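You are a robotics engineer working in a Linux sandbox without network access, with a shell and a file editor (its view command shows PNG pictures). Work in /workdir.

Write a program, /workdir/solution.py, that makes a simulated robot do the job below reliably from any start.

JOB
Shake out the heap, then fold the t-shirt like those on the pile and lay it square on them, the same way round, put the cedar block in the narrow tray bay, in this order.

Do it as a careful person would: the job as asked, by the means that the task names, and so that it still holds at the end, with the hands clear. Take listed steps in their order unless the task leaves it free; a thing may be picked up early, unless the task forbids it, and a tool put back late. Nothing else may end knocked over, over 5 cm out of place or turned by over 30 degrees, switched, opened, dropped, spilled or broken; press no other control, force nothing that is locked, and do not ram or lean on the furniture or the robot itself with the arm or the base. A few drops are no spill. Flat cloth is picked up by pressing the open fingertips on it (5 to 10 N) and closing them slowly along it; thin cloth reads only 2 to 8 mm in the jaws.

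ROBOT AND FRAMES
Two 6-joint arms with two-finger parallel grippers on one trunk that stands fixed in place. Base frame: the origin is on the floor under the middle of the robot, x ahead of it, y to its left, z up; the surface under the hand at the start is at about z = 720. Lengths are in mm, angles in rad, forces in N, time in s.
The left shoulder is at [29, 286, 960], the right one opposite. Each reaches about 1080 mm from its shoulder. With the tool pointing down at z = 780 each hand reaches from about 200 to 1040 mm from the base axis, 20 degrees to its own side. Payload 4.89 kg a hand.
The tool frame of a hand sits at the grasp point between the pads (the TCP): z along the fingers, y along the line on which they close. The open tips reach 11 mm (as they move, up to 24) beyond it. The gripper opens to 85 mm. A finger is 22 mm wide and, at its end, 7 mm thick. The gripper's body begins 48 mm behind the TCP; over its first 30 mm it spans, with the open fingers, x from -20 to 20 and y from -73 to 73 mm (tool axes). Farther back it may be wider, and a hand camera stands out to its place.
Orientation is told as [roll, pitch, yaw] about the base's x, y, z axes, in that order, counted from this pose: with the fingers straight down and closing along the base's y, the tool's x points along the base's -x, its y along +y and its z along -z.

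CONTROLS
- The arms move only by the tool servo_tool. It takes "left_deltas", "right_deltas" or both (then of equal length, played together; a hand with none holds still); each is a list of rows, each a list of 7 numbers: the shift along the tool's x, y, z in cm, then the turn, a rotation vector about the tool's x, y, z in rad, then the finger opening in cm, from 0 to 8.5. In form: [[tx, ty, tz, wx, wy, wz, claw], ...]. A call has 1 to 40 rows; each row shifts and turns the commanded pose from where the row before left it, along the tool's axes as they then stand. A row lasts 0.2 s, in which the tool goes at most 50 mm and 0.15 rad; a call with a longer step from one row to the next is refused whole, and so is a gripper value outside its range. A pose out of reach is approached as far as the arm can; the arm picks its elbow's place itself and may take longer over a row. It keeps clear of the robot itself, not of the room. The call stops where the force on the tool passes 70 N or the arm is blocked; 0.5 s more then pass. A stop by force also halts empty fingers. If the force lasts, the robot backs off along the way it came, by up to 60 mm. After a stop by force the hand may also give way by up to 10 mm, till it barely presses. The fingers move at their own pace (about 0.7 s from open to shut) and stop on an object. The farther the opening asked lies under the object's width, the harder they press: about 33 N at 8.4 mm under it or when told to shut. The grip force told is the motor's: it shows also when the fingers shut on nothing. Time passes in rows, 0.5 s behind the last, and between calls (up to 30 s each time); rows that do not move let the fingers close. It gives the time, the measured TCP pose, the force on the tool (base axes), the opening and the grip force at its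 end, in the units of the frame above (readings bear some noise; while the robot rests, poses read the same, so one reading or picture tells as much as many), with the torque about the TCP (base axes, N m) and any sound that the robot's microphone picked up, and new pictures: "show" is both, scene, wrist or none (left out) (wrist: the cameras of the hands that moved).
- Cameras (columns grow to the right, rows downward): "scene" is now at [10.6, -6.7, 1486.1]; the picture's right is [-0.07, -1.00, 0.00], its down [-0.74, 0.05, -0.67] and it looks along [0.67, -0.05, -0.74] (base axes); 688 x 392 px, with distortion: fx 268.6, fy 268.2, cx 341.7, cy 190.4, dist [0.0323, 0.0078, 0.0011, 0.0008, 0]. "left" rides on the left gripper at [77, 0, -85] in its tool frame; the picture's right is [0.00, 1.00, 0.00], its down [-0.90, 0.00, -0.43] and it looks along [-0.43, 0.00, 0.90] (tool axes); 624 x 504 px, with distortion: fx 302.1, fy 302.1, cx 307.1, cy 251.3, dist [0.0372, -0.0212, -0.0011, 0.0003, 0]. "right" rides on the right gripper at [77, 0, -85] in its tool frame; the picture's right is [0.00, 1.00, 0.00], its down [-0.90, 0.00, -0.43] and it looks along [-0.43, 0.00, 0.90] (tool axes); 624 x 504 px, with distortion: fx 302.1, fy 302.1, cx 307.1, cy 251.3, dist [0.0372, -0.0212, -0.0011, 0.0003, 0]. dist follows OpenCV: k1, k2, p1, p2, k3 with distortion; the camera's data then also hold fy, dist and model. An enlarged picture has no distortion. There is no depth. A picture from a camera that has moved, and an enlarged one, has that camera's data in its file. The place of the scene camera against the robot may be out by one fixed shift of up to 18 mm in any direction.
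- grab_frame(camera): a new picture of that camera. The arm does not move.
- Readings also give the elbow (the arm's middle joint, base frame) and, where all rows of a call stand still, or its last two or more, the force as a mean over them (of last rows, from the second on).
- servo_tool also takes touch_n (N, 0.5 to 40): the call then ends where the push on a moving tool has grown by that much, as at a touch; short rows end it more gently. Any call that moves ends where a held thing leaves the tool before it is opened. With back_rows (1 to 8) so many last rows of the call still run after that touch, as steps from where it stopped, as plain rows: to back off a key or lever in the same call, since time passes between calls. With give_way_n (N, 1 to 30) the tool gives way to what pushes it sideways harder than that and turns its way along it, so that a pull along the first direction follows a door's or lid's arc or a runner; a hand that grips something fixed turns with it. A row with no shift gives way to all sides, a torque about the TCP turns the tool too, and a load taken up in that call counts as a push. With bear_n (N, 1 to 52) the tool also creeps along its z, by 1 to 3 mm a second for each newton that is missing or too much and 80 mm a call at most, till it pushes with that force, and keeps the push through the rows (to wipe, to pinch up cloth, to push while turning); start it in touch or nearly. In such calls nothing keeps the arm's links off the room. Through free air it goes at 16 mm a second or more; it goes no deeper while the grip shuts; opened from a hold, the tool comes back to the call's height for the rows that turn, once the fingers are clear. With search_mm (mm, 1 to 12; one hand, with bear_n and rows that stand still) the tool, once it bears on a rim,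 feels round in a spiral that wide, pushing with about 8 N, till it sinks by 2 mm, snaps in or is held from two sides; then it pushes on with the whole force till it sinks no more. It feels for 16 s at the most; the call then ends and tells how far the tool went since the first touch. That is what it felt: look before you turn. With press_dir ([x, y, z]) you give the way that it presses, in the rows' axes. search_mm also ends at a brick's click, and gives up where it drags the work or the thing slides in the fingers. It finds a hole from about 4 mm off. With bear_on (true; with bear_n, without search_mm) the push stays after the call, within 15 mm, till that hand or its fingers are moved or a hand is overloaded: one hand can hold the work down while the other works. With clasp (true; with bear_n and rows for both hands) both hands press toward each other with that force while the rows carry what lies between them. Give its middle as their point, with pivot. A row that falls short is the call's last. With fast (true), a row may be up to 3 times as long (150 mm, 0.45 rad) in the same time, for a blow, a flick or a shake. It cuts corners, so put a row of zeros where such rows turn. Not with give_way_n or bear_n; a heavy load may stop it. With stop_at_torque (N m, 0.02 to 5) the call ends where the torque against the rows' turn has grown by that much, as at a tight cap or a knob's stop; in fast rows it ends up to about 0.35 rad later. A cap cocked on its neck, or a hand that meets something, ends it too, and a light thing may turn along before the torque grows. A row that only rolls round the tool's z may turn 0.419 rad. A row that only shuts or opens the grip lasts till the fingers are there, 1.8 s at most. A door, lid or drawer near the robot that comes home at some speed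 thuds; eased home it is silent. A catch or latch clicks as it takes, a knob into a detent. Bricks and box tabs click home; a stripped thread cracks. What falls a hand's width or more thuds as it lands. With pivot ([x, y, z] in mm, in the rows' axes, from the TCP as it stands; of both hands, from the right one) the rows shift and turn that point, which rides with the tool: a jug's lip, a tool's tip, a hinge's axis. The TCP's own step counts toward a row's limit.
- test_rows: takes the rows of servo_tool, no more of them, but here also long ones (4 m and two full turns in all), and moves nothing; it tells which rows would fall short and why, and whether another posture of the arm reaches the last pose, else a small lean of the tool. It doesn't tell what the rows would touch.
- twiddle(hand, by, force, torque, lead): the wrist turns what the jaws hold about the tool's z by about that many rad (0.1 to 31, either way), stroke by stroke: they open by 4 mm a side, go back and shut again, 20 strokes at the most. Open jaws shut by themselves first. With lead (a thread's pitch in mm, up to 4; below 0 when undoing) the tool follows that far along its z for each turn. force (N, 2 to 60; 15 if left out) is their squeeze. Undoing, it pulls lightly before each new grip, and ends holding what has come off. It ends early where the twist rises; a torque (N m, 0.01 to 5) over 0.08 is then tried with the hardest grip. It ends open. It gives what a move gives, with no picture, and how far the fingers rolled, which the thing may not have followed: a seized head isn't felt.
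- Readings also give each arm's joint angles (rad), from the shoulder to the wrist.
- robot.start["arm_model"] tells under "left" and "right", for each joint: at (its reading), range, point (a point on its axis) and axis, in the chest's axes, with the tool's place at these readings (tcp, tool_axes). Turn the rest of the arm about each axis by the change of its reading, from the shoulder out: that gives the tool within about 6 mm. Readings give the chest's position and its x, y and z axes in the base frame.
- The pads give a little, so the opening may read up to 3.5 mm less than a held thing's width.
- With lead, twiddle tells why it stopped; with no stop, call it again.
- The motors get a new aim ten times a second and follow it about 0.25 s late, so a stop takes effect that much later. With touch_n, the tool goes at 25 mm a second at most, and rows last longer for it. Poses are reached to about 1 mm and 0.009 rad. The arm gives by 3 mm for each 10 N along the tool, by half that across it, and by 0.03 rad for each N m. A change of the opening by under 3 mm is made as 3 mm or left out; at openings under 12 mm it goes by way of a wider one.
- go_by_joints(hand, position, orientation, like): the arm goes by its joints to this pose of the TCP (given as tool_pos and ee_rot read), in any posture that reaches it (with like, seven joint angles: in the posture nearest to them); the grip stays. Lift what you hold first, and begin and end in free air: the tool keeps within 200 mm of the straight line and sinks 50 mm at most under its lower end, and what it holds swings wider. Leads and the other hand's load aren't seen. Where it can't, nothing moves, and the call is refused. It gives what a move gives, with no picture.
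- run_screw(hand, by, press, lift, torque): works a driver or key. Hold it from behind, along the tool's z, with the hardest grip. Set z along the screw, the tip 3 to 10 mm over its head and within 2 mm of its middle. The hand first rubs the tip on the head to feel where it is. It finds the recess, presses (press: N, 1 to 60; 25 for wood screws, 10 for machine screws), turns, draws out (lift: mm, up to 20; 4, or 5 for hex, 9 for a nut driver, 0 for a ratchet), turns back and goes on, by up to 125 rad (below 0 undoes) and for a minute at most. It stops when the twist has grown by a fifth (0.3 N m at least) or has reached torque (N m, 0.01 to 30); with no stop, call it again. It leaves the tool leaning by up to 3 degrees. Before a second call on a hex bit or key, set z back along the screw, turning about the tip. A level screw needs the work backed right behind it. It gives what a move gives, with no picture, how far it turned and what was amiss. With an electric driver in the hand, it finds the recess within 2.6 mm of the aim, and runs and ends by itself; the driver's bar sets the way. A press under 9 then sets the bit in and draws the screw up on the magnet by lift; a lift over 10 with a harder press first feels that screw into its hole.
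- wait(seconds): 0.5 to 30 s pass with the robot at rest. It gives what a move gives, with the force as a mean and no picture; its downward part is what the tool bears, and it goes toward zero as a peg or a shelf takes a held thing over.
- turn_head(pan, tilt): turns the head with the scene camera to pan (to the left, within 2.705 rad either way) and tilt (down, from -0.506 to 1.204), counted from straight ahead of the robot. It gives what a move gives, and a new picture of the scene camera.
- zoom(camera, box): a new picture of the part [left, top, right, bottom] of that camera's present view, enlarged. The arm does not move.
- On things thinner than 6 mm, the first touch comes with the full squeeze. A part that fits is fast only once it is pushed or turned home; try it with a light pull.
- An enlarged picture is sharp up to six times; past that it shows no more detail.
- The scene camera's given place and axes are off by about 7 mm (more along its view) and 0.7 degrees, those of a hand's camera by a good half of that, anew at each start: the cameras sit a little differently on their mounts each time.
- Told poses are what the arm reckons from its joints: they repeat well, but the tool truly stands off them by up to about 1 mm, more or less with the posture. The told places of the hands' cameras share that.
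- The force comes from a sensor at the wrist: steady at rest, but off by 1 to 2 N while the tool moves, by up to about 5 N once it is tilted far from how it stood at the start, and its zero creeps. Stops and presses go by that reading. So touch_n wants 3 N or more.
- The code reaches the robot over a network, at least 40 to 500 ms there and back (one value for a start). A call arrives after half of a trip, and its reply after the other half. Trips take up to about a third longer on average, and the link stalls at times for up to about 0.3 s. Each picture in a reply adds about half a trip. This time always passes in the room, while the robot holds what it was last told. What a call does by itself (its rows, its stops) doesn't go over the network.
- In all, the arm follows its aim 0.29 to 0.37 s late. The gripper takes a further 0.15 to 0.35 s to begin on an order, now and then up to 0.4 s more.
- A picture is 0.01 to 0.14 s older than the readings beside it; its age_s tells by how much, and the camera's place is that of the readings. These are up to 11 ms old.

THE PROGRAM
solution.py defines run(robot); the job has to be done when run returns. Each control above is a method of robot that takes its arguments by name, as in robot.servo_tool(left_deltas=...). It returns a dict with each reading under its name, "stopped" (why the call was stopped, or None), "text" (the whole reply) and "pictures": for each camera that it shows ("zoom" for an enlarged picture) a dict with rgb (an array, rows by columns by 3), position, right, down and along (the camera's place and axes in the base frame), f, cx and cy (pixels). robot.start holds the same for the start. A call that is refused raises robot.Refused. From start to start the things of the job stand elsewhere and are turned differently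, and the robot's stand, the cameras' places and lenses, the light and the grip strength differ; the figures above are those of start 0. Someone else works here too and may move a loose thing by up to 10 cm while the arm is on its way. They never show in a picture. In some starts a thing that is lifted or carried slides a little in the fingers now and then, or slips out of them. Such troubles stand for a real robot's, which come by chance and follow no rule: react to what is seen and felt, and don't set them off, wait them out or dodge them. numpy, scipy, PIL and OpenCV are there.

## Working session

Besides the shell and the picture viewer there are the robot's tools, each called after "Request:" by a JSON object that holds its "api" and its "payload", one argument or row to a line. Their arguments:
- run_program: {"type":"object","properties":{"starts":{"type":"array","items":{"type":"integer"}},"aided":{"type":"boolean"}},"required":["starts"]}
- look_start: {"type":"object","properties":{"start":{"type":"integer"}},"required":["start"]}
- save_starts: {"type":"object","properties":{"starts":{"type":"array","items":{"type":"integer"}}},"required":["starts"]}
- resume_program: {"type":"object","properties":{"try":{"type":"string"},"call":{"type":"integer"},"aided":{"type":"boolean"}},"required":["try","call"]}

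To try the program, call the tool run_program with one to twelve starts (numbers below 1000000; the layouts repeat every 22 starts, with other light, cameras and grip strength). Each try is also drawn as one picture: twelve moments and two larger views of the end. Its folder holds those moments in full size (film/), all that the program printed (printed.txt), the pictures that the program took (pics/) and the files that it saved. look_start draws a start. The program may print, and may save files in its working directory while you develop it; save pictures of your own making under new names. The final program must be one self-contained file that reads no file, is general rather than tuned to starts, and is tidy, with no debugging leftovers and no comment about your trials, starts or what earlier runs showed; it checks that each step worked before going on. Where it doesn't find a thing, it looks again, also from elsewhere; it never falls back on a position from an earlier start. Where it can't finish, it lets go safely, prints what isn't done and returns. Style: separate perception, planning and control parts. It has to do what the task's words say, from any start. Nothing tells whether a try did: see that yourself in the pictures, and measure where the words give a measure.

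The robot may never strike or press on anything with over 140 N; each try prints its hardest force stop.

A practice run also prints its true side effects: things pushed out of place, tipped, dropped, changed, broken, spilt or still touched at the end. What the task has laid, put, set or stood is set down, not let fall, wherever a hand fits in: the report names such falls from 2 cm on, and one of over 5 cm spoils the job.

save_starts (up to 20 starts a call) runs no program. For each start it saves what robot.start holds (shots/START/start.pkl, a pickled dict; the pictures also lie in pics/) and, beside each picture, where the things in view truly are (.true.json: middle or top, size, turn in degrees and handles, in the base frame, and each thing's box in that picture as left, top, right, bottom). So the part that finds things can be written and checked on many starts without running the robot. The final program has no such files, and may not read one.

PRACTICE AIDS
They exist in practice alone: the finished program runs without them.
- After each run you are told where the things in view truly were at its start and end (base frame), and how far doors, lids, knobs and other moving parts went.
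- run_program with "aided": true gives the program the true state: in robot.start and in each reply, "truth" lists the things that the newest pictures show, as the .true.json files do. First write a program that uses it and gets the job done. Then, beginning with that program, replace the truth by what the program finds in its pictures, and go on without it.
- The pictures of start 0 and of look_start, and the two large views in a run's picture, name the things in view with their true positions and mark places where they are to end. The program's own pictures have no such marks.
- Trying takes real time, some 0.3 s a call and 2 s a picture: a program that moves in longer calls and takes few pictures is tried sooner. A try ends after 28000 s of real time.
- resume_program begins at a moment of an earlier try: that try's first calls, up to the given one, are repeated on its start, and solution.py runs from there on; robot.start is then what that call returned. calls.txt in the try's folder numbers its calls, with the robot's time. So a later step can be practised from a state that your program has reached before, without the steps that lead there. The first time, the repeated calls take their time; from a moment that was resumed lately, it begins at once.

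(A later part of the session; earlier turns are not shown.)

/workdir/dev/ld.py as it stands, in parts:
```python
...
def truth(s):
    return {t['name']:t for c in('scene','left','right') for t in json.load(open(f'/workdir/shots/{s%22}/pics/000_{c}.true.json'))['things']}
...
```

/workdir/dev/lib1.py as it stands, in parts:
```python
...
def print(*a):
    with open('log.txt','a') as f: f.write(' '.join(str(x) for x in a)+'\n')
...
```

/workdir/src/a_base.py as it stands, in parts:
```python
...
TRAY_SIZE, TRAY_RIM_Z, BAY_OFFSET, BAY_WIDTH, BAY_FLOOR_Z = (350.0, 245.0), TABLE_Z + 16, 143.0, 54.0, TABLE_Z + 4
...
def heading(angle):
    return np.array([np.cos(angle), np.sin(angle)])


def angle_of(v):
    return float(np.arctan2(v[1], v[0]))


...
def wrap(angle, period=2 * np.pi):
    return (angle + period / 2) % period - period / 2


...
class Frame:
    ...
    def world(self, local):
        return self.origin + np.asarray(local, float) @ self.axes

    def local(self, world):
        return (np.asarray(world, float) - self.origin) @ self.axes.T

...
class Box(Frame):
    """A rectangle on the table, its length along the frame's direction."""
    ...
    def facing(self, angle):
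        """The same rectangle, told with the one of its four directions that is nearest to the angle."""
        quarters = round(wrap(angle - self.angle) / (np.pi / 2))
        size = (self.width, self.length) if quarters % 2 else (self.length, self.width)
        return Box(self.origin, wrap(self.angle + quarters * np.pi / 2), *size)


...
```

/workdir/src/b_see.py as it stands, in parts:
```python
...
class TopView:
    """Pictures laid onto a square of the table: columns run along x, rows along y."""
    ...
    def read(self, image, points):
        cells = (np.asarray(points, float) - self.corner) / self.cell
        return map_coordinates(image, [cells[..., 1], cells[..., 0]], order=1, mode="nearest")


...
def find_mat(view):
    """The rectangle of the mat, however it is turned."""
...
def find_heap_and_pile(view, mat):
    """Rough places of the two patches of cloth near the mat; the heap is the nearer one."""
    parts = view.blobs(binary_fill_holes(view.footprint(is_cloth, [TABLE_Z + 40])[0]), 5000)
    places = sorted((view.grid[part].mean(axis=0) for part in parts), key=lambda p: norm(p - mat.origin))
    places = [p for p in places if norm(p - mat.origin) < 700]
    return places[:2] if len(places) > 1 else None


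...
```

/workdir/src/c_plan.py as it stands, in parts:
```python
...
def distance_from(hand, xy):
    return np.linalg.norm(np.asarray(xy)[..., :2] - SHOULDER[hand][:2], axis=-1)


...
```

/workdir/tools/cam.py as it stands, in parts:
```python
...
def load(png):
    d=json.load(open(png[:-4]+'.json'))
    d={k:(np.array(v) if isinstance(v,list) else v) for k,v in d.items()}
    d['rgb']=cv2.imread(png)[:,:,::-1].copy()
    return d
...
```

```bash
cd /workdir; sed -n 300,600p src/e_job.py
```

```text
                  for aside, z, lean in ((90, 1200, 0.0), (40, 960, 0.2), (-110, TABLE_Z + 34, 0.5))))
        self.release()
        cloth = place.look_at_cloth(middle)
        tips = [cloth.tip_near(xy, 70) for xy in self.released[::-1]]
        self.released = None
        if not all(tips):
            raise Trouble("the hem's corners were lost from sight")
        poses = {hand: pinch_pose(hand, tip + 18 * inward, place.across, angle_of(line))
                 for hand, (tip, inward, _) in zip(HANDS, tips)}
        if np.isinf(effort(poses)) or not arms.pinch(poses):
            raise Trouble("the hem's corners could not be taken")


class Folder:
    """Folds the flat shirt into a packet: both sides onto the back, then the hem up to the collar."""

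    def __init__(self, arms, place):
        self.arms, self.place = arms, place

    def fold(self, cloth, frame):
        """Returns the packet, directed from its fold to its collar."""
        outside = self.place.table.distance(frame.world([(HEM_U, BODY_V), (HEM_U, -BODY_V)])).max() + 15
        if outside > 0:
            self.slide(frame, [(115, -120), (115, 120)], -(outside + 15) * heading(frame.angle))
            cloth = self.place.look_at_cloth(frame.world((230, 0)))
            frame = measure_flat(cloth, ShirtFit(cloth).flat().frame)[0]
        for side in (-1, 1):
            self.fold_side(cloth, frame, side)
            cloth = self.place.look_at_cloth(frame.world((230, 0)))
            if side < 0:
                frame = ShirtFit(cloth).refined(Lie(frame, Frame(np.array([230.0, side * FOLD_V]), side * np.pi / 2))).frame
        strip = self.checked(cloth, frame.angle + np.pi, HEM_U + 15, "strip")
        self.fold_across(cloth, strip)
        return self.checked(self.place.look_at_cloth(strip.origin), strip.angle, PILE_SIZE[0], "packet")

    @staticmethod
    def checked(cloth, angle, length, name):
        box = box_around(cloth.points).facing(angle)
        if abs(box.length - length) > 35 or abs(box.width - PILE_SIZE[1]) > 35 or cloth.area < 0.8 * box.length * box.width:
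            raise Trouble(f"the {name} is out of shape")
        return box

    def slide(self, frame, spots, shift):
        """Drags the shirt over the table under lightly pressing fingertips."""
        arms = self.arms
        poses, ends = ({hand: pinch_pose(hand, xy, left_of(heading(bearing(hand, xy))), opening=30.0)
                        for hand, xy in zip(HANDS, frame.world(spots) + share * shift)} for share in (0, 1))
        if np.isinf(effort(poses) + effort(ends)):
            raise Trouble("the shirt cannot be slid onto the table")
        arms.press(poses, 3.5)
        arms.go({hand: ends[hand].raised(arms.pose[hand].point[2] - poses[hand].point[2] - 1) for hand in HANDS}, shift=15.0)

    def fold_side(self, cloth, frame, side):
        """Turns a sleeve and that side of the body over onto the back."""
        out = side * left_of(heading(frame.angle))
        sleeve, hem = (cloth.edge_along(frame.world((u, 0)), out) - inset * out
                       for u, inset in ((150, SIDE_INSET + 6), (SIDE_HEM_U, SIDE_INSET)))
        poses, legs = plan_side_fold(frame, side, sleeve, hem)
        if not self.arms.pinch(poses):
            raise Trouble("a side of the shirt could not be pinched")
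        self.arms.go(*legs)
        self.arms.let_go(HANDS)

    def fold_across(self, cloth, strip):
        """Brings the hem up to the collar, first drawing the strip nearer if the collar is out of reach."""
        arms, up = self.arms, heading(strip.angle)
        poses = {hand: pinch_pose(hand, cloth.edge_along(strip.world((0, 78 * SIDE[hand])), -up) + CROSS_INSET * up, up,
                                  strip.angle - SIDE[hand] * np.pi / 2, CROSS_OPENING) for hand in HANDS}
        if np.isinf(effort(poses)) or not arms.pinch(poses):
            raise Trouble("the hem could not be pinched")
        starts = dict(arms.pose)
        for drawn in range(0, 211, 10):
            ends = {hand: at_height(strip.world((strip.length / 2 - CROSS_SHORT - drawn, 78 * SIDE[hand])), TABLE_Z + CROSS_Z)
                    for hand in HANDS}
            if all(distance_from(hand, ends[hand]) < 905 for hand in HANDS):
                break
        if drawn:
            starts = {hand: pose.but(point=pose.point + at_height(-drawn * up, 20)) for hand, pose in starts.items()}
            arms.go({hand: arms.pose[hand].raised(20) for hand in HANDS}, starts, shift=25.0)
        arcs = {hand: fold_arc(hand, starts[hand], ends[hand], CROSS_LIFT * strip.length / 2, -CROSS_LEAN * up, 18) for hand in HANDS}
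        arms.go(*({hand: arcs[hand][k] for hand in HANDS} for k in range(18)))
        arms.let_go(HANDS)


class Stacker:
    """Lays the packet on the pile with both hands. For that the tray is slid near, and afterwards back to its place."""

    def __init__(self, arms, eyes, place):
        self.arms, self.eyes, self.place = arms, eyes, place
        self.way_back = None

    def stack(self, packet):
        place = self.place
        place.look_at_pile()
        stations, twist = TrayTrip(place.mat, place.tray, place.pile, packet, place.block).plan()
        self.slide_tray(stations[1:], twist)
        self.way_back = stations[-2::-1], twist
        place.look_at_pile()
        self.lay(packet)
        place.look_at_tray()

    def lay(self, packet):
        arms = self.arms
        if not arms.pinch(packet_pinches(packet)):
            raise Trouble("the folded shirt could not be pinched")
        legs = plan_lay(dict(arms.pose), self.place.pile, packet.length)[1]
        if legs is None:
            raise Trouble("the pile is out of the hands' reach")
        arms.go(*legs, shift=30.0)
        arms.let_go(HANDS, 30.0)

    def slide_tray(self, stations, twist):
        """Takes the tray by the outer wall of its bay and slides it through these stations."""
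        arms, tray = self.arms, self.place.tray
        tray = replace(tray, angle=stations[0].angle + wrap(tray.angle - stations[0].angle))
        hold = tray_hold(tray, twist).but(opening=28.0)
        arms.travel({"left": REST["left"], "right": hold.raised(90)})
        arms.go({"right": hold.raised(18)})
        blocked = arms.move({"right": hold}, touch_n=8.0)
        arms.grip(["right"], 0.0)
        if blocked or not 1.2 < arms.gap("right") < 6:
            arms.let_go(["right"])
            raise Trouble("the tray's wall was missed")
        arms.holding.add("right")
        holds = []
        for a, b in zip([tray] + stations, stations):
            for share in np.linspace(0, 1, 2 + int(abs(b.angle - a.angle) / 0.09))[1:]:
                holds.append(tray_hold(Frame(a.origin + share * (b.origin - a.origin), a.angle + share * (b.angle - a.angle)), twist))
        try:
            arms.go(*({"right": hold} for hold in holds), shift=20.0)
        finally:
            angle = arms.pose["right"].yaw - twist
            self.place.move_tray(replace(tray, origin=arms.pose["right"].xy - TRAY_HOLD[0] * heading(angle), angle=angle))
            arms.let_go(["right"])

    def return_tray(self):
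        """Slides the tray back the way it came, and sees that it stands where it stood."""
        if self.way_back:
            stations, twist = self.way_back
            for _ in range(3):
                self.slide_tray(stations, twist)
                self.place.look_at_tray()
                tray, stations = self.place.tray, stations[-1:]
                if norm(tray.origin - stations[0].origin) < 20 and abs(wrap(tray.angle - stations[0].angle)) < 0.15:
                    self.way_back = None
                    return
            raise Trouble("the tray is not back in its place")


class BlockMover:
    """Puts the cedar block in the narrow bay, carrying it just over the table."""

    def __init__(self, arms, eyes, place):
        self.arms, self.eyes, self.place = arms, eyes, place

    def put_in_bay(self):
        place = self.place
        for _ in range(7):
            block = self.find()
            if bay_of(place.tray).distance(block.corners()).max() < 7:
                return
            hand = "right" if distance_from("right", block.origin) < UPRIGHT_REACH else "left"
            try:
                self.take(hand, block)
                self.carry_to_bay() if hand == "right" else self.pass_on()
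            except Trouble as trouble:
                note(f"the block is tried again after: {trouble}")
                self.set_down(hand)
                place.look_at_tray()
        raise Trouble("the block is not in the narrow bay")

    def find(self):
        """Looks where the block was last, then over the rest of the table."""
        place = self.place
        spots = [place.mat.world(at) for at in ((-110, 220), (-90, -60), (-90, -380), (150, 180), (150, -200))]
        for spot, height in [(place.block.origin, 330)] * bool(place.block) + [(spot, 480) for spot in spots]:
            hand = "right" if distance_from("right", spot) < max(distance_from("left", spot), 880) else "left"
            pictures = self.eyes.from_poses({hand: look_pose(hand, spot, height), OTHER[hand]: REST[OTHER[hand]]})
            for picture in pictures:
                block = find_block(TopView([picture], spot, 400, 1.5), place.table, TABLE_Z + 2)
                if block:
                    place.block = block
                    return block
        raise Trouble("the block was not found")

    def take(self, hand, block):
        """Hovers till a last picture shows the block right under the fingers, then grips its ends."""
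        arms, place = self.arms, self.place
        for _ in range(4):
            hold = block_hold(hand, block, place.tray.angle if hand == "right" else None)
            seen = find_block(TopView(self.eyes.from_poses({hand: hold.raised(105)}), block.origin, 200, 1.0), place.table)
            if seen is None or distance_from(hand, seen.origin) > UPRIGHT_REACH + 8:
                raise Trouble("the block is not where it was")
            moved, block = norm(seen.origin - block.origin), seen
            place.block = block
            if moved < 12:
                break
        hold = block_hold(hand, block, hold.yaw).raised(4 * (place.tray.distance(block.origin) < 0))
        arms.go({hand: hold.raised(32)})
        if arms.move({hand: hold}, touch_n=6.0):
            raise Trouble("the fingers met something on the way down to the block")
        arms.grip([hand], BLOCK_SIZE[0] - 14)
        if abs(arms.gap(hand) - BLOCK_SIZE[0]) > 8:
            raise Trouble("the fingers did not close on the block's ends")
        arms.holding.add(hand)

    def carry(self, hand, stops):
        """Carries the block through these places and yaws."""
        arms, start = self.arms, self.arms.pose[hand]
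        stops = [(start.xy, start.yaw)] + stops
        arms.go(*({hand: start.but(point=at_height(xy, BLOCK_HOLD_Z + BLOCK_LIFT), yaw=yaw)} for xy, yaw in stops), shift=30.0)
        if abs(arms.gap(hand) - BLOCK_SIZE[0]) > 8:
            arms.holding.discard(hand)
            raise Trouble("the block slipped out of the fingers")

    def pass_on(self):
        """The left hand sets the block down where the right one can take it."""
        spot = self.place.mat.world((-110, 60))
        self.carry("left", [(spot, self.arms.pose["left"].yaw)])
        self.set_down("left")

    def carry_to_bay(self):
        place, arms = self.place, self.arms
        bay, spot = bay_of(place.tray), place_in_bay(place.tray)
        yaw = usable_yaw("right", spot, place.tray.angle, place.tray.angle)
        stops = [bay.world((bay.length / 2 + 70, 0))] * (place.tray.distance(arms.pose["right"].xy) > 30) + [spot]
        self.carry("right", [(xy, yaw) for xy in stops])
        self.set_down("right")

    def set_down(self, hand):
        """Lowers the block till it stands, opens the fingers and lifts them clear."""
        arms = self.arms
        if hand in arms.holding:
            arms.move({hand: arms.pose[hand].but(point=at_height(arms.pose[hand].xy, BLOCK_HOLD_Z - 5))}, shift=4.0, touch_n=4.0)
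            self.place.block = Box(arms.pose[hand].xy, arms.pose[hand].yaw + np.pi / 2, *BLOCK_SIZE[:2])
        arms.let_go([hand], 85.0)


def put_shirt_on_pile(arms, eyes, place):
    spreader, folder, stacker = Spreader(arms, eyes, place), Folder(arms, place), Stacker(arms, eyes, place)
    try:
        stacker.stack(folder.fold(*spreader.spread(place.heap)))
    except Trouble:
        spreader.put_down()
        raise
    finally:
        stacker.return_tray()


def run(robot):
    arms = Arms(robot)
    eyes = Eyes(robot, arms)
    try:
        place = Workplace(arms, eyes)
        put_shirt_on_pile(arms, eyes, place)
        BlockMover(arms, eyes, place).put_in_bay()
        arms.travel(REST)
    except Trouble as trouble:
        note(f"not done: {trouble}")
```

```bash
cd /workdir; cat dev/debug.py dev/var1.py dev/mock.py dev/mockhooks.py dev/ld.py dev/looks.py
```

```text
# ======== debug layer (not part of the final program)
import pickle as _pk, time as _tm, traceback as _tb
_S={'n':0,'t0':_tm.time(),'truth':None}
def note(*a):
    with open('log.txt','a') as f: f.write(' '.join(str(x) for x in a)+'\n')
class _Spy:
    def __init__(s,r): s._r=r; s.start=r.start; s.Refused=r.Refused; _S['calls']=0; _S['time']=r.start['time']; s.keep(r.start)
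    def keep(s,o):
        for t in o.get('truth') or []: _S.setdefault('T',{})[t['name']]=t
    def __getattr__(s,k):
        f=getattr(s._r,k)
        def g(**kw):
            o=f(**kw); _S['calls']+=1; _S['time']=o.get('time',_S['time']); s.keep(o)
            if k=='servo_tool':
                with open('moves.txt','a') as m: m.write('%d t%.1f n%d %s %s\n'%(_S['calls'],o['time'],len(kw.get('left_deltas') or kw.get('right_deltas')),' '.join('%s%s F%s o%.1f g%.0f'%(h[0].upper(),np.round(o[h+'_tool_pos']).astype(int).tolist(),o[h+'_ft_force'],o[h+'_opening'],o[h+'_finger_force']) for h in HANDS if h+'_deltas' in kw),(o['stopped'] or '')[:90]+' '.join(l for l in o['text'].split('\n') if 'reach' in l or 'short' in l or 'sound' in l or 'heard' in l)[:200]))
            return o
        return g
def _wrap(cls,name,after=None,quiet=False):
    if not hasattr(cls,name): return
    f=getattr(cls,name)
    def g(self,*a,**k):
        if not quiet: note('> %s c%d t%.0f r%.0f'%(name,_S['calls'],_S['time'],_tm.time()-_S['t0']))
        r=f(self,*a,**k)
        if after: after(self,r,*a,**k)
        return r
    setattr(cls,name,g)
_fc=find_cloth
def find_cloth(view,table,tray,*a,**k):
    c=_fc(view,table,tray,*a,**k); _S['n']+=1
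    t=_S.get('T',{}).get('pink t-shirt')
    rec=dict(pics=[{k:(v if k!='rgb' else cv2.imencode('.jpg',v[:,:,::-1],[1,97])[1]) for k,v in p.items()} for p in view.pictures],centre=view.corner+len(view.grid)*view.cell/2,reach=len(view.grid)*view.cell/2,table=table.__dict__,tray=tray.__dict__,truth=t,call=_S['calls'],released=_S.get('rel'))
    _pk.dump(rec,open('look%02d.pkl'%_S['n'],'wb'))
    note('  look%d c%d area %s'%(_S['n'],_S['calls'],c and round(c.area/1000)),'cut' if c and c.cut_off else '',t and 'open %.2f top %.0f'%(t['lies_open'],t['top_z']-720))
    return c
def _place(s,r,*a):
    T=_S.get('T',{})
    note('  cal',{h:(e*[1,1,1,500,500,500]).round(1).tolist() for h,e in s.eyes.errors.items()},'mat',s.mat.origin.round(),round(s.mat.length),round(s.mat.width),'work',s.work.origin.round(),round(s.work.angle,2))
    note('  pile',s.pile.origin.round(),round(np.degrees(s.pile.angle)),round(s.pile.length),round(s.pile.width),'bay',s.tray.world((-143,0)).round(),T.get('narrow tray bay',{}).get('top'),T.get('folded pink t-shirt',{}).get('centre'),'block',s.block and s.block.origin.round(),T.get('cedar block',{}).get('centre'))
    _pk.dump(dict(err=s.eyes.errors,**{k:(v.__dict__ if isinstance(v,Frame) else v) for k,v in s.__dict__.items() if k not in('arms','eyes')}),open('place.pkl','wb'))
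_wrap(Workplace,'__init__',_place)
for _n in('take_heap','take_tip','take_tail','take_pair','put_down','trail','lay_pair','lay_by_hem','lay_toward_robot','change_hands'): _wrap(Spreader,_n)
_wrap(Spreader,'hang',lambda s,r,*a,**k:note('  span',round(r)),True)
_wrap(Spreader,'release',lambda s,r:_S.update(rel=s.released),True)
_wrap(ShirtFit,'flat',lambda s,r:note('  flat %.3f'%r.misfit,r.frame.origin.round(),round(np.degrees(r.frame.angle)),'print',s.cloth.shows_print()),True)
_wrap(ShirtFit,'creased',lambda s,r,h:r and note('  creased %.3f'%r.misfit,r.crease.origin.round(),round(np.degrees(r.crease.angle))),True)
_wrap(Arms,'pinch',lambda s,r,p:note('  pinch',{h[0]:(s.gap(h),p[h].xy.round().tolist(),round(norm(p[h].lean),2)) for h in p}),True)
for _n in('slide','fold_side','fold_across','stack'): _wrap(Folder,_n)
_hp=hangs_print_toward
def hangs_print_toward(*a):
    r=_hp(*a); note('  print toward',r); return r
_run=run
def run(robot):
    try:
        if '_variant' in globals(): _variant(robot)
        globals().get('_experiment',_run)(_Spy(robot))
    except Exception: note(_tb.format_exc())
    note('end c%d t%.0f r%.0f'%(_S['calls'],_S['time'],_tm.time()-_S['t0']))
def _variant(robot):
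    global SIDE_INSET,SIDE_OPENING,SIDE_LEAN,SIDE_LIFT,CARRY_LEAN
    k=int(abs(robot.start['left_tool_pos'][0]*10+robot.start['left_tool_pos'][1]*10))%3
    if k==1: SIDE_INSET,SIDE_OPENING=8.0,26.0
    if k==2: SIDE_LEAN,SIDE_LIFT=0.15,0.55
    note('variant',k)
import sys,pickle,json,time,traceback
exec(''.join(open(f'src/{n}.py').read() for n in('a_base','b_see','c_plan','d_ctrl','e_job')))
class Mock:
    class Refused(Exception): pass
    def __init__(s,n):
        st=pickle.load(open(f'shots/{n}/start.pkl','rb')); T={t['name']:t for c in('scene','left','right') for t in json.load(open(f'shots/{n}/pics/000_{c}.true.json'))['things']}
        s.start=st; v=TopView([st['pictures']['scene']],(600,0),1000,4.0)
        mat=find_mat(v); hp=find_heap_and_pile(v,mat); m=mat.facing(angle_of(hp[1]-mat.origin)+np.pi/2); s.mat=Box(m.origin,m.angle,390,360)
        bay=T['narrow tray bay']; a=np.radians(bay['yaw']+90); s.tray=Box(np.array(bay['top'][:2])+143*heading(a),a,*TRAY_SIZE)
        b=T['cedar block']; s.blk=Box(np.array(b['centre'][:2]),np.radians(b['yaw']),70,30); s.blkz=720
        s.pile=Box(s.tray.world((25,0)),a,244,215); s.cloth=[Box(np.array(T['pink t-shirt']['centre'][:2]),0.3,190,180).corners()]
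        s.p={h:np.array(st[h+'_tool_pos'],float) for h in HANDS}; s.R={h:Rotation.from_euler('xyz',st[h+'_ee_rot']).as_matrix()@FINGERS_DOWN for h in HANDS}
        s.g={h:85. for h in HANDS}; s.t=0; s.taut=490; s.scene=dict(st['pictures']['scene']); s.warn={}; s.tag=''; s.carry=None; s.drag=None; s.tray0=s.tray
        rng=np.random.default_rng(n); s.err={h:rng.normal(0,1,6)*[3,3,3,.006,.006,.006] for h in HANDS}
    def reading(s,stopped=None,pics=None):
        r=dict(time=s.t,stopped=stopped,text='',pictures=pics or {})
        for h in HANDS:
            low=s.p[h][2]+22.5*s.R[h][2,2]-11*abs(s.R[h][2,0])
            r.update({h+'_tool_pos':s.p[h].tolist(),h+'_ee_rot':Rotation.from_matrix(s.R[h]@FINGERS_DOWN).as_euler('xyz').tolist(),h+'_opening':max(s.g[h],4.) if not(s.carry and s.carry[0]==h) else 68.,h+'_finger_force':20,h+'_ft_force':[0,0,max(0,(721.5-low)*3.3)]})
        return r
    def flag(s,k,v): k=s.tag+':'+k; s.warn[k]=max(s.warn.get(k,-1e9),round(float(v),2))
    def servo_tool(s,left_deltas=None,right_deltas=None,fast=False,touch_n=None,**kw):
        D={h:d for h,d in(('left',left_deltas),('right',right_deltas)) if d}; n=len(next(iter(D.values()))); assert 1<=n<=40 and all(len(d)==n for d in D.values())
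        for k in range(n):
            for h,d in D.items():
                r=np.array(d[k]); assert norm(r[:3])<=(15 if fast else 5) and norm(r[3:6])<=(.45 if fast else .15) and 0<=r[6]<=8.5,(s.tag,r)
                s.p[h]=s.p[h]+s.R[h]@r[:3]*10; s.R[h]=s.R[h]@Rotation.from_rotvec(r[3:6]).as_matrix(); s.g[h]=r[6]*10
                if h in GRAB and s.g[h]<66 and norm(s.p[h][:2]-s.blk.origin)<25 and s.p[h][2]<750 and not s.carry: s.carry=(h,s.R[h].T@(at_height(s.blk.origin,s.blkz)-s.p[h]),s.R[h].T@at_height(heading(s.blk.angle),0))
                if h=='right':
                    me=Frame(s.p[h][:2].copy(),angle_of(s.R[h][:2,1]))
                    if s.g[h]<3 and s.p[h][2]<755 and norm(me.origin-s.tray.world(TRAY_HOLD))<12 and not s.drag: s.drag=me
                    if s.drag and s.g[h]>5: s.drag=None
                    if s.drag:
                        s.tray=s.tray.carried(s.drag,me); s.pile=s.pile.carried(s.drag,me); s.drag=me
                        if (v:=table_of(s.mat).distance(s.tray.corners()).max())>0: s.flag('overhang',v)
                        for q in s.cloth+[s.blk.corners()]:
                            if (v:=8-s.tray.distance(outline_points(q,10)).min())>0: s.flag('trayhit',v)
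                if s.carry and s.carry[0]==h:
                    if s.g[h]>71: s.carry=None
                    else: q=s.p[h]+s.R[h]@s.carry[1]; s.blk=Box(q[:2],angle_of(s.R[h]@s.carry[2]),70,30); s.blkz=q[2]
            P={h:Pose.from_axes(s.p[h],s.R[h],s.g[h],bearing(h,s.p[h])) for h in HANDS}; s.t+=.2
            for h in D:
                if (v:=stretch(h,P[h].point,P[h].lean))>813: s.flag(h[0]+' reach',v)
                nrm=wrist_points(h,P[h].point,P[h].lean)[3]
                roll=np.arctan2(-(s.R[h][:,0]@nrm),s.R[h][:,1]@nrm)
                if abs(roll)>2.95: s.flag(h[0]+' roll',abs(roll))
                if (v:=abs(s.R[h][:,2]@nrm))>.93: s.flag(h[0]+' singular',v)
                c,rad=arm_spheres(h,P[h]); L=s.mat.local(c[:,:2])
                if (v:=(720-c[:,2]+rad)[table_of(s.mat).distance(c[:,:2])<20].max(initial=-99))>0: s.flag(h[0]+' table',v)
                if (v:=(TABLE_Y[0]-L[:,1]+rad).max())>-5: s.flag(h[0]+' wall',v)
                if (v:=(L[:,0]+rad-TABLE_X[1]).max())>-15: s.flag(h[0]+' backwall',v)
                if (v:=np.minimum(L[:,0]+rad-215,c[:,2]+rad-1478).max())>-3 and (v:=5-shelf_gap(h,P[h].point,P[h].lean,s.mat))>0: s.flag(h[0]+' shelf',v)
                tip=s.p[h]+22*s.R[h][:,2]
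                if tip[2]<745 and s.blk.distance(tip[:2])<22 and h not in GRAB: s.flag(h[0]+' block',22-s.blk.distance(tip[:2]))
                if tip[2]<740 and s.tray.distance(tip[:2])<22 and h not in GRAB and s.tag!='slide_tray': s.flag(h[0]+' tray',22-s.tray.distance(tip[:2]))
            if (v:=clearance(P))<0: s.flag('arms',-v)
            if touch_n and len(D)==2 and norm(s.p['left']-s.p['right'])>s.taut: return s.reading('touch')
            if touch_n and s.carry and s.blkz<(724.5 if s.tray.distance(s.blk.origin)<0 else 720.5): return s.reading('touch')
        s.t+=.8; return s.reading()
    def render(s,c,true):
        im=np.full(c['rgb'].shape,150,np.uint8)
        def poly(xy,z,col,t=0):
            q=outline_points(np.asarray(xy),10); q=np.c_[q,np.full(len(q),z)]; q=q[(q-true['position'])@true['along']>30]
            if len(q)<3: return
            u=(np.clip(project(true,q),-3000,3000)*16).astype(np.int32)
            cv2.polylines(im,[u],True,col,t,cv2.LINE_AA,4) if t else cv2.fillPoly(im,[u],col,cv2.LINE_AA,4)
        poly(s.mat.corners(),720,(85,120,100)); poly(s.tray.corners(-2),736,(230,230,230),2); poly(s.tray.world(rectangle((-173,-114),(-120,120))),736,(230,230,230),2)
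        poly(s.pile.corners(),757,(200,120,140)); poly(s.pile.world(rectangle((-100,-60),(-35,35))),757,(60,60,60))
        for z in np.arange(0,23,2): poly(s.blk.corners(),s.blkz+z,(150,90,60))
        for p in s.cloth: poly(p,723,(200,120,140))
        return dict(c,rgb=im)
    def grab_frame(s,camera):
        if camera=='scene': return s.reading(pics={'scene':s.render(s.scene,s.scene)})
        R=s.R[camera]; c=dict(s.start['pictures'][camera],position=s.p[camera]+R@[77,0,-85],right=R@[0,1,0],down=R@unit([-.9,0,-.43]),along=R@unit([-.43,0,.9]))
        return s.reading(pics={camera:s.render(c,remounted(c,s.err[camera]))})
    def turn_head(s,pan,tilt): return s.grab_frame('scene')
    def zoom(s,camera,box): return s.reading(pics={'zoom':s.scene})
    def wait(s,seconds): s.t+=seconds; return s.reading()
GRAB=set()
def hook(cls,name,before=None,after=None):
    if not hasattr(cls,name): return
    f=getattr(cls,name)
    def g(self,*a,**k):
        old=M.tag; M.tag=name; SEQ.append(name[:9]); before and before(self,*a,**k); r=f(self,*a,**k); after and after(self,*a,**k); M.tag=old; return r
    setattr(cls,name,g)
def setc(*p): M.cloth=[x for x in p if x is not None]
exec(open('dev/mockhooks.py').read())
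for n in map(int,sys.argv[1:]):
    M=Mock(n); SEQ=[]; GRAB.clear(); t0=time.time()
    try: run(M)
    except Exception: traceback.print_exc()
    print(n,'t=%.0f cpu=%.0f'%(M.t,time.time()-t0),'last',SEQ[-1:],len(SEQ),M.warn,'blk',M.tray.local(M.blk.origin).round(),'tray',(M.tray.origin-M.tray0.origin).round(),flush=True)
def after_trail(s,hand):
    w=SIDE[hand]*s.place.across; f=Frame(s.place.work.world((270,0)),angle_of(w))
    setc(f.world([(-150,40),(-100,90),(100,80),(250,0),(100,-80),(-120,-70),(-90,0)]))
def after_pair(s):
    L=Lie(Frame(s.place.work.world((-45,0)),s.place.work.angle),Frame(np.array([125.,0]),np.pi)); setc(*L.layers())
def after_toward(s,span):
    m=np.mean(s.released,axis=0); M.frame=Frame(m+455*s.place.ahead,s.place.work.angle); setc(M.frame.world(SHIRT)); M.sides=[]
def before_change(s,span):
    f=Frame(s.place.work.world((265,0))-125*s.place.across,angle_of(s.place.across)); setc(f.world(rectangle((0,260),(-168,168))))
def after_slide(s,frame,spots,shift): M.frame=Frame(M.frame.origin+shift,M.frame.angle); setc(M.frame.world(SHIRT))
def after_side(s,cloth,frame,side):
    M.sides.append(side)
    setc(*Lie(M.frame,Frame(np.array([230.,side*108]),side*np.pi/2)).layers()) if len(M.sides)%2 else setc(M.frame.world(rectangle((-10,462),(-108,108))))
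def after_across(s,cloth,strip):
    top=np.mean([s.arms.pose[h].xy for h in HANDS],axis=0); setc(Frame(top,strip.angle).world(rectangle((-220,22),(-108,108))))
hook(Workplace,'calibrate',after=lambda s:print('   cal',[np.abs((s.eyes.errors[h]-M.err[h])*[1,1,1,500,500,500]).max().round(1) for h in HANDS],(s.mat.origin-M.mat.origin).round(1)) if len(sys.argv)<5 else 0)
for n in('look_at_pile','look_at_cloth'): hook(Workplace,n)
for n in('take_heap','take_tip','take_tail','take_pair','put_down'): hook(Spreader,n)
hook(Spreader,'trail',after=after_trail); hook(Spreader,'lay_pair',lambda s:setattr(M,'taut',490),after_pair); hook(Spreader,'lay_by_hem',lambda s:setattr(M,'taut',312))
hook(Spreader,'lay_toward_robot',after=after_toward); hook(Spreader,'change_hands',before_change)
hook(Folder,'slide',after=after_slide); hook(Folder,'fold_side',after=after_side); hook(Folder,'fold_across',after=after_across)

hook(Stacker,'slide_tray'); hook(Stacker,'return_tray')
def before_lay(s,packet):
    pr,legs=plan_lay(packet_pinches(packet),s.place.pile,packet.length)
    print('   packet',packet.origin.round(),round(np.degrees(packet.angle)),'pile',s.place.pile.origin.round(),round(np.degrees(wrap(s.place.pile.angle-np.pi))),'price',round(pr) if legs else pr,legs and [(round(float(distance_from(h,legs[-1][h].xy))),round(float(-leaned_to_reach(h,legs[-1][h]).lean@-heading(s.place.pile.angle)),2)) for h in HANDS])
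hook(Stacker,'lay',before_lay,lambda s,*a:setc())
hook(TrayTrip,'plan')
for n in('find','carry_to_bay','pass_on'): hook(BlockMover,n)
hook(BlockMover,'take',lambda s,h,b:GRAB.add(h))
import sys,pickle,json,time,glob,os
exec(''.join(open(f'/workdir/src/{n}.py').read() for n in('a_base','b_see','c_plan','d_ctrl','e_job')))
sys.path.insert(0,'/workdir/tools'); from mont import mont
def pic(f,hand=None):
    d=json.load(open(f[:-4]+'.json')); d['rgb']=cv2.imread(f)[:,:,::-1].copy()
    for h in HANDS:
        if h in os.path.basename(f): d['hand']=h
    for k in('position','right','down','along'): d[k]=np.array(d[k],float)
    return d
def truth(s):
    return {t['name']:t for c in('scene','left','right') for t in json.load(open(f'/workdir/shots/{s%22}/pics/000_{c}.true.json'))['things']}
def look(f):
    r=pickle.load(open(f,'rb'))
    for p in r['pics']: p['rgb']=cv2.imdecode(p['rgb'],1)[:,:,::-1].copy()
    r['table']=Box(**r['table']); r['tray']=Box(**r['tray'])
    r['view']=TopView(r['pics'],r['centre'],r['reach'])
    return r
def ortho(view,z=TABLE_Z+3,k=None):
    acc=np.zeros(view.grid.shape[:2]+(3,));n=np.zeros(view.grid.shape[:2])
    for i,p in enumerate(view.pictures):
        if k is not None and i!=k: continue
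        c,f=view.layer(p,z); acc+=c*f[...,None]; n+=f
    return (acc/np.maximum(n,1)[...,None]).astype(np.uint8)[:,:,::-1].copy()
def poly(im,view,pts,col,closed=True):
    cv2.polylines(im,[np.round((np.asarray(pts)-view.corner)/view.cell*16).astype(np.int32)],closed,col,1,cv2.LINE_AA,4)
def upright(im): return np.ascontiguousarray(im.transpose(1,0,2)[::-1,::-1])
exec(open('dev/ld.py').read())
run_dir=sys.argv[1]; sel=[int(x) for x in sys.argv[4:]]; ims=[];labs=[]
for f in sorted(glob.glob(run_dir+'/look*.pkl')):
    n=int(f[-6:-4])
    if sel and n not in sel: continue
    r=look(f); c=find_cloth(r['view'],r['table'],r['tray'])
    R=float(sys.argv[3])
    v=TopView(r['pics'],c.centre if c else r['centre'],R,R/200)
    im=ortho(v,k=0 if len(r['pics'])==1 else None)
    if r['released'] is not None:
        for q in r['released']: cv2.circle(im,tuple(((q-v.corner)/v.cell).astype(int).tolist()),3,(0,255,0),1)
    ims.append(upright(im)); labs.append(f"{n} c{r['call']} a{c and round(c.area/1000)}")
mont(ims,'v/l.png',int(sys.argv[2]),1.0,labs)
```

```bash
cd /workdir; sed -i 's/def after_trail(s,hand):/def after_trail(s,hand,aside):/' dev/mockhooks.py; sed -i 's/except Exception: traceback.print_exc()/except Exception: print(traceback.format_exc()[-700:])/' dev/mock.py; (timeout 560 python3 dev/mock.py 0 1 2 3 4 5 6 7 8 9 10 > /tmp/m1.txt 2>&1 &  timeout 560 python3 dev/mock.py 11 12 13 14 15 16 17 18 19 20 21 > /tmp/m2.txt 2>&1; wait); cut -c1-420 /tmp/m1.txt /tmp/m2.txt | tail -90
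```

```text
   packet [776.  62.] 0 pile [ 666. -200.] 0 price 0 [(894, 0.0), (726, 0.0)]
Traceback (most recent call last):
  File "/workdir/dev/mock.py", line 90, in <module>
    try: run(M)
         ~~~^^^
  File "<string>", line 1657, in run
  File "<string>", line 1566, in put_in_bay
  File "/workdir/dev/mock.py", line 84, in g
    old=M.tag; M.tag=name; SEQ.append(name[:9]); before and before(self,*a,**k); r=f(self,*a,**k); after and after(self,*a,**k); M.tag=old; return r
                                                                                   ~^^^^^^^^^^^^^
  File "<string>", line 1627, in carry_to_bay
TypeError: can't multiply sequence by non-int of type 'numpy.bool'

10 t=270 cpu=8 last ['carry_to_'] 35 {} blk [-170.  487.] tray [-0. -1.]
   packet [763.  86.] 0 pile [ 776. -238.] -34 price inf None
not done: the pile is out of the hands' reach
11 t=229 cpu=9 last ['slide_tra'] 30 {'change_hands:arms': 0.62, 'slide_tray:overhang': 68.82} blk [-95. 676.] tray [ 1. -1.]
   packet [747. 124.] 0 pile [ 530. -149.] 0 price 0 [(757, 0.4), (608, 0.4)]
not done: the arms are in each other's way
12 t=265 cpu=8 last ['find'] 33 {} blk [-95. 578.] tray [-0. -0.]
not done: the tray cannot be brought into both hands' reach
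13 t=190 cpu=7 last ['return_tr'] 26 {'change_hands:arms': 6.1} blk [-300.  638.] tray [0. 0.]
   packet [788.  34.] 0 pile [ 670. -228.] 0 price 0 [(915, -0.04), (726, 0.0)]
Traceback (most recent call last):
  File "/workdir/dev/mock.py", line 90, in <module>
    try: run(M)
         ~~~^^^
  File "<string>", line 1657, in run
  File "<string>", line 1566, in put_in_bay
  File "/workdir/dev/mock.py", line 84, in g
    old=M.tag; M.tag=name; SEQ.append(name[:9]); before and before(self,*a,**k); r=f(self,*a,**k); after and after(self,*a,**k); M.tag=old; return r
                                                                                   ~^^^^^^^^^^^^^
  File "<string>", line 1627, in carry_to_bay
TypeError: can't multiply sequence by non-int of type 'numpy.bool'

14 t=269 cpu=9 last ['carry_to_'] 35 {} blk [-196.  532.] tray [ 0. -1.]
not done: the tray cannot be brought into both hands' reach
15 t=188 cpu=7 last ['return_tr'] 26 {} blk [-116.  717.] tray [0. 0.]
   packet [763.  78.] 0 pile [ 647. -181.] 0 price 0 [(869, 0.1), (712, 0.1)]
Traceback (most recent call last):
  File "/workdir/dev/mock.py", line 90, in <module>
    try: run(M)
         ~~~^^^
  File "<string>", line 1657, in run
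  File "<string>", line 1566, in put_in_bay
  File "/workdir/dev/mock.py", line 84, in g
    old=M.tag; M.tag=name; SEQ.append(name[:9]); before and before(self,*a,**k); r=f(self,*a,**k); after and after(self,*a,**k); M.tag=old; return r
                                                                                   ~^^^^^^^^^^^^^
  File "<string>", line 1627, in carry_to_bay
TypeError: can't multiply sequence by non-int of type 'numpy.bool'

16 t=270 cpu=9 last ['carry_to_'] 35 {} blk [-119.  498.] tray [-1. -0.]
   packet [783.  41.] 0 pile [ 581. -220.] 0 price 0 [(841, 0.3), (639, 0.3)]
not done: the arms are in each other's way
17 t=248 cpu=8 last ['find'] 30 {} blk [-153.  760.] tray [ 0. -0.]
spreading goes on after: the hem's corners could not be taken
spreading goes on after: the hem's corners could not be taken
spreading goes on after: the hem's corners could not be taken
spreading goes on after: the hem's corners could not be taken
spreading goes on after: the hem's corners could not be taken
spreading goes on after: the hem's corners could not be taken
spreading goes on after: the hem's corners could not be taken
not done: the shirt could not be spread flat
18 t=547 cpu=13 last ['return_tr'] 83 {} blk [ 22. 727.] tray [0. 0.]
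   packet [774.  67.] 0 pile [ 710. -193.] 0 price 0 [(926, -0.08), (771, 0.0)]
Traceback (most recent call last):
  File "/workdir/dev/mock.py", line 90, in <module>
    try: run(M)
         ~~~^^^
  File "<string>", line 1657, in run
  File "<string>", line 1566, in put_in_bay
  File "/workdir/dev/mock.py", line 84, in g
    old=M.tag; M.tag=name; SEQ.append(name[:9]); before and before(self,*a,**k); r=f(self,*a,**k); after and after(self,*a,**k); M.tag=old; return r
                                                                                   ~^^^^^^^^^^^^^
  File "<string>", line 1627, in carry_to_bay
TypeError: can't multiply sequence by non-int of type 'numpy.bool'

19 t=276 cpu=8 last ['carry_to_'] 35 {} blk [-133.  557.] tray [0. 0.]
   packet [795.  18.] 0 pile [ 614. -245.] 0 price 0 [(883, 0.1), (668, 0.1)]
not done: the arms are in each other's way
20 t=253 cpu=8 last ['find'] 30 {} blk [-283.  748.] tray [-0. -1.]
spreading goes on after: the hem's corners could not be taken
spreading goes on after: the hem's corners could not be taken
spreading goes on after: the hem's corners could not be taken
spreading goes on after: the hem's corners could not be taken
spreading goes on after: the hem's corners could not be taken
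spreading goes on after: the hem's corners could not be taken
spreading goes on after: the hem's corners could not be taken
not done: the shirt could not be spread flat
21 t=559 cpu=11 last ['return_tr'] 83 {'trail:l reach': 888.08, 'change_hands:l reach': 889.39, 'change_hands:l table': 18.55, 'look_at_cloth:l reach': 850.62} blk [-250.  782.] tray [0. 0.]
```

```bash
cd /workdir; grep -v -E '^\s+(File|try|old|~|\^)|Traceback|^$' /tmp/m1.txt | cut -c1-330 | uniq; python3 - <<'E'
exec(open('dev/ld.py').read())
for n in range(22):
    st=pickle.load(open(f'shots/{n}/start.pkl','rb')); T=truth(n)
    v=TopView([st['pictures']['scene']],(600,0),1000,4.0)
    mat=find_mat(v); hp=find_heap_and_pile(v,mat); m=mat.facing(angle_of(hp[1]-mat.origin)+np.pi/2)
    bay=T['narrow tray bay']; a=np.radians(bay['yaw']+90); tray=Box(np.array(bay['top'][:2])+143*heading(a),a,*TRAY_SIZE)
    b=np.array(T['cedar block']['centre'][:2])
    print(n,'mat',m.origin.round(),round(np.degrees(m.angle)),'tray',tray.origin.round(),round(np.degrees(a)),'loc',m.local(tray.origin).round(),round(np.degrees(wrap(a-m.angle))),'dL %.0f dR %.0f'%(distance_from('left',tray.world((23,0))),distance_from('right',tray.world((23,0)))),'blk',b.round(),'dR %.0f'%distance_from('right',b))
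E
```

```text
   packet [796.  16.] 0 pile [ 610. -247.] 0 price 0 [(882, 0.1), (664, 0.1)]
not done: the arms are in each other's way
0 t=242 cpu=8 last ['find'] 30 {} blk [-389.  542.] tray [-0. -1.]
not done: the tray cannot be brought into both hands' reach
1 t=191 cpu=6 last ['return_tr'] 26 {'change_hands:arms': 6.03} blk [-174.  650.] tray [0. 0.]
   packet [788.  24.] 0 pile [ 726. -239.] 0 price 0 [(967, -0.22), (781, 0.0)]
TypeError: can't multiply sequence by non-int of type 'numpy.bool'
2 t=280 cpu=8 last ['carry_to_'] 35 {'change_hands:arms': 7.88, 'change_hands:l table': 21.89, 'look_at_cloth:arms': 10.12} blk [-123.  605.] tray [-0. -1.]
   packet [731. 149.] 0 pile [ 727. -220.] 69 price 300 [(813, 0.1), (826, 0.1)]
TypeError: can't multiply sequence by non-int of type 'numpy.bool'
3 t=284 cpu=9 last ['carry_to_'] 37 {} blk [ 83. 530.] tray [0. 1.]
   packet [768.  86.] 0 pile [ 777. -240.] -34 price inf None
not done: the pile is out of the hands' reach
4 t=232 cpu=9 last ['slide_tra'] 30 {'slide_tray:overhang': 69.53} blk [-323.  706.] tray [ 1. -1.]
   packet [780.  57.] 0 pile [ 554. -204.] 0 price 0 [(811, 0.4), (616, 0.4)]
not done: the arms are in each other's way
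5 t=248 cpu=8 last ['find'] 30 {} blk [-388.  604.] tray [-1.  0.]
not done: the tray cannot be brought into both hands' reach
6 t=191 cpu=7 last ['return_tr'] 26 {'change_hands:arms': 7.04} blk [-58. 702.] tray [0. 0.]
   packet [787.  40.] 0 pile [ 613. -222.] 0 price 0 [(868, 0.1), (671, 0.1)]
not done: the arms are in each other's way
7 t=257 cpu=8 last ['find'] 30 {} blk [-183.  798.] tray [-1. -1.]
   packet [768.  76.] 0 pile [ 666. -183.] 0 price 0 [(886, 0.0), (730, 0.0)]
TypeError: can't multiply sequence by non-int of type 'numpy.bool'
8 t=273 cpu=8 last ['carry_to_'] 35 {} blk [-179.  492.] tray [0. 0.]
   packet [756.  74.] 6 pile [ 661. -203.] 6 price 0 [(880, 0.1), (732, 0.1)]
TypeError: can't multiply sequence by non-int of type 'numpy.bool'
9 t=271 cpu=8 last ['carry_to_'] 35 {} blk [-142.  498.] tray [-0. -0.]
   packet [776.  62.] 0 pile [ 666. -200.] 0 price 0 [(894, 0.0), (726, 0.0)]
TypeError: can't multiply sequence by non-int of type 'numpy.bool'
10 t=270 cpu=8 last ['carry_to_'] 35 {} blk [-170.  487.] tray [-0. -1.]
0 mat [674.  42.] 0 tray [ 699. -371.] -22 loc [  25. -413.] -22 dL 1036 dR 661 blk [540. 277.] dR 846
1 mat [691.  56.] 46 tray [ 980. -245.] 40 loc [ -13. -417.] -6 dL 1141 dR 956 blk [428. 141.] dR 671
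2 mat [790. 140.] 0 tray [ 792. -407.] -1 loc [   2. -547.] -1 dL 1120 dR 755 blk [645. 402.] dR 1009
3 mat [781. 151.] -1 tray [ 812. -306.] 24 loc [  37. -456.] 25 dL 1054 dR 782 blk [642. 394.] dR 1001
4 mat [652.  12.] 45 tray [1053. -343.] 34 loc [  32. -534.] -11 dL 1259 dR 1016 blk [392.  63.] dR 586
5 mat [618. 100.] 0 tray [ 638. -378.] -22 loc [  20. -478.] -22 dL 1004 dR 600 blk [503. 328.] dR 869
6 mat [669.  85.] 45 tray [ 997. -253.] 50 loc [  -7. -471.] 5 dL 1156 dR 969 blk [422. 153.] dR 678
7 mat [678.  52.] 0 tray [ 680. -496.] -3 loc [   2. -548.] -3 dL 1120 dR 647 blk [538. 309.] dR 872
8 mat [730. 120.] 0 tray [ 728. -333.] -8 loc [  -2. -453.] -8 dL 1024 dR 695 blk [616. 349.] dR 949
9 mat [710. 104.] 0 tray [ 751. -332.] 1 loc [  41. -436.] 1 dL 1036 dR 719 blk [584. 314.] dR 902
10 mat [730.  90.] 0 tray [ 746. -350.] -5 loc [  16. -440.] -5 dL 1049 dR 713 blk [579. 345.] dR 924
11 mat [649.  12.] 45 tray [ 978. -281.] 50 loc [  22. -440.] 5 dL 1157 dR 946 blk [401.  81.] dR 606
12 mat [580. 126.] 0 tray [ 586. -389.] 2 loc [   6. -515.] 2 dL 977 dR 550 blk [443. 393.] dR 899
13 mat [636.  22.] 45 tray [1027. -313.] 31 loc [  43. -513.] -14 dL 1222 dR 993 blk [441.  79.] dR 628
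14 mat [734. 106.] 0 tray [ 753. -385.] -7 loc [  19. -491.] -7 dL 1080 dR 716 blk [601. 344.] dR 936
15 mat [687. -25.] 44 tray [1067. -368.] 48 loc [  32. -510.] 4 dL 1280 dR 1024 blk [456.  26.] dR 596
16 mat [715.  78.] -1 tray [ 760. -350.] 4 loc [  51. -427.] 5 dL 1055 dR 726 blk [600. 364.] dR 952
17 mat [644. 114.] 0 tray [ 640. -444.] -1 loc [  -4. -558.] -1 dL 1054 dR 603 blk [501. 318.] dR 860
18 mat [790. 142.] 0 tray [ 777. -310.] 14 loc [ -13. -452.] 14 dL 1035 dR 748 blk [622. 400.] dR 994
19 mat [774. 156.] 0 tray [ 758. -350.] -4 loc [ -16. -506.] -4 dL 1056 dR 724 blk [621. 396.] dR 990
20 mat [678.  44.] 0 tray [ 670. -504.] -10 loc [  -8. -548.] -10 dL 1123 dR 639 blk [521. 281.] dR 839
21 mat [ 659. -378.] -44 tray [ 281. -783.] -51 loc [  14. -554.] -7 dL 1244 dR 448 blk [731. -97.] dR 745
```

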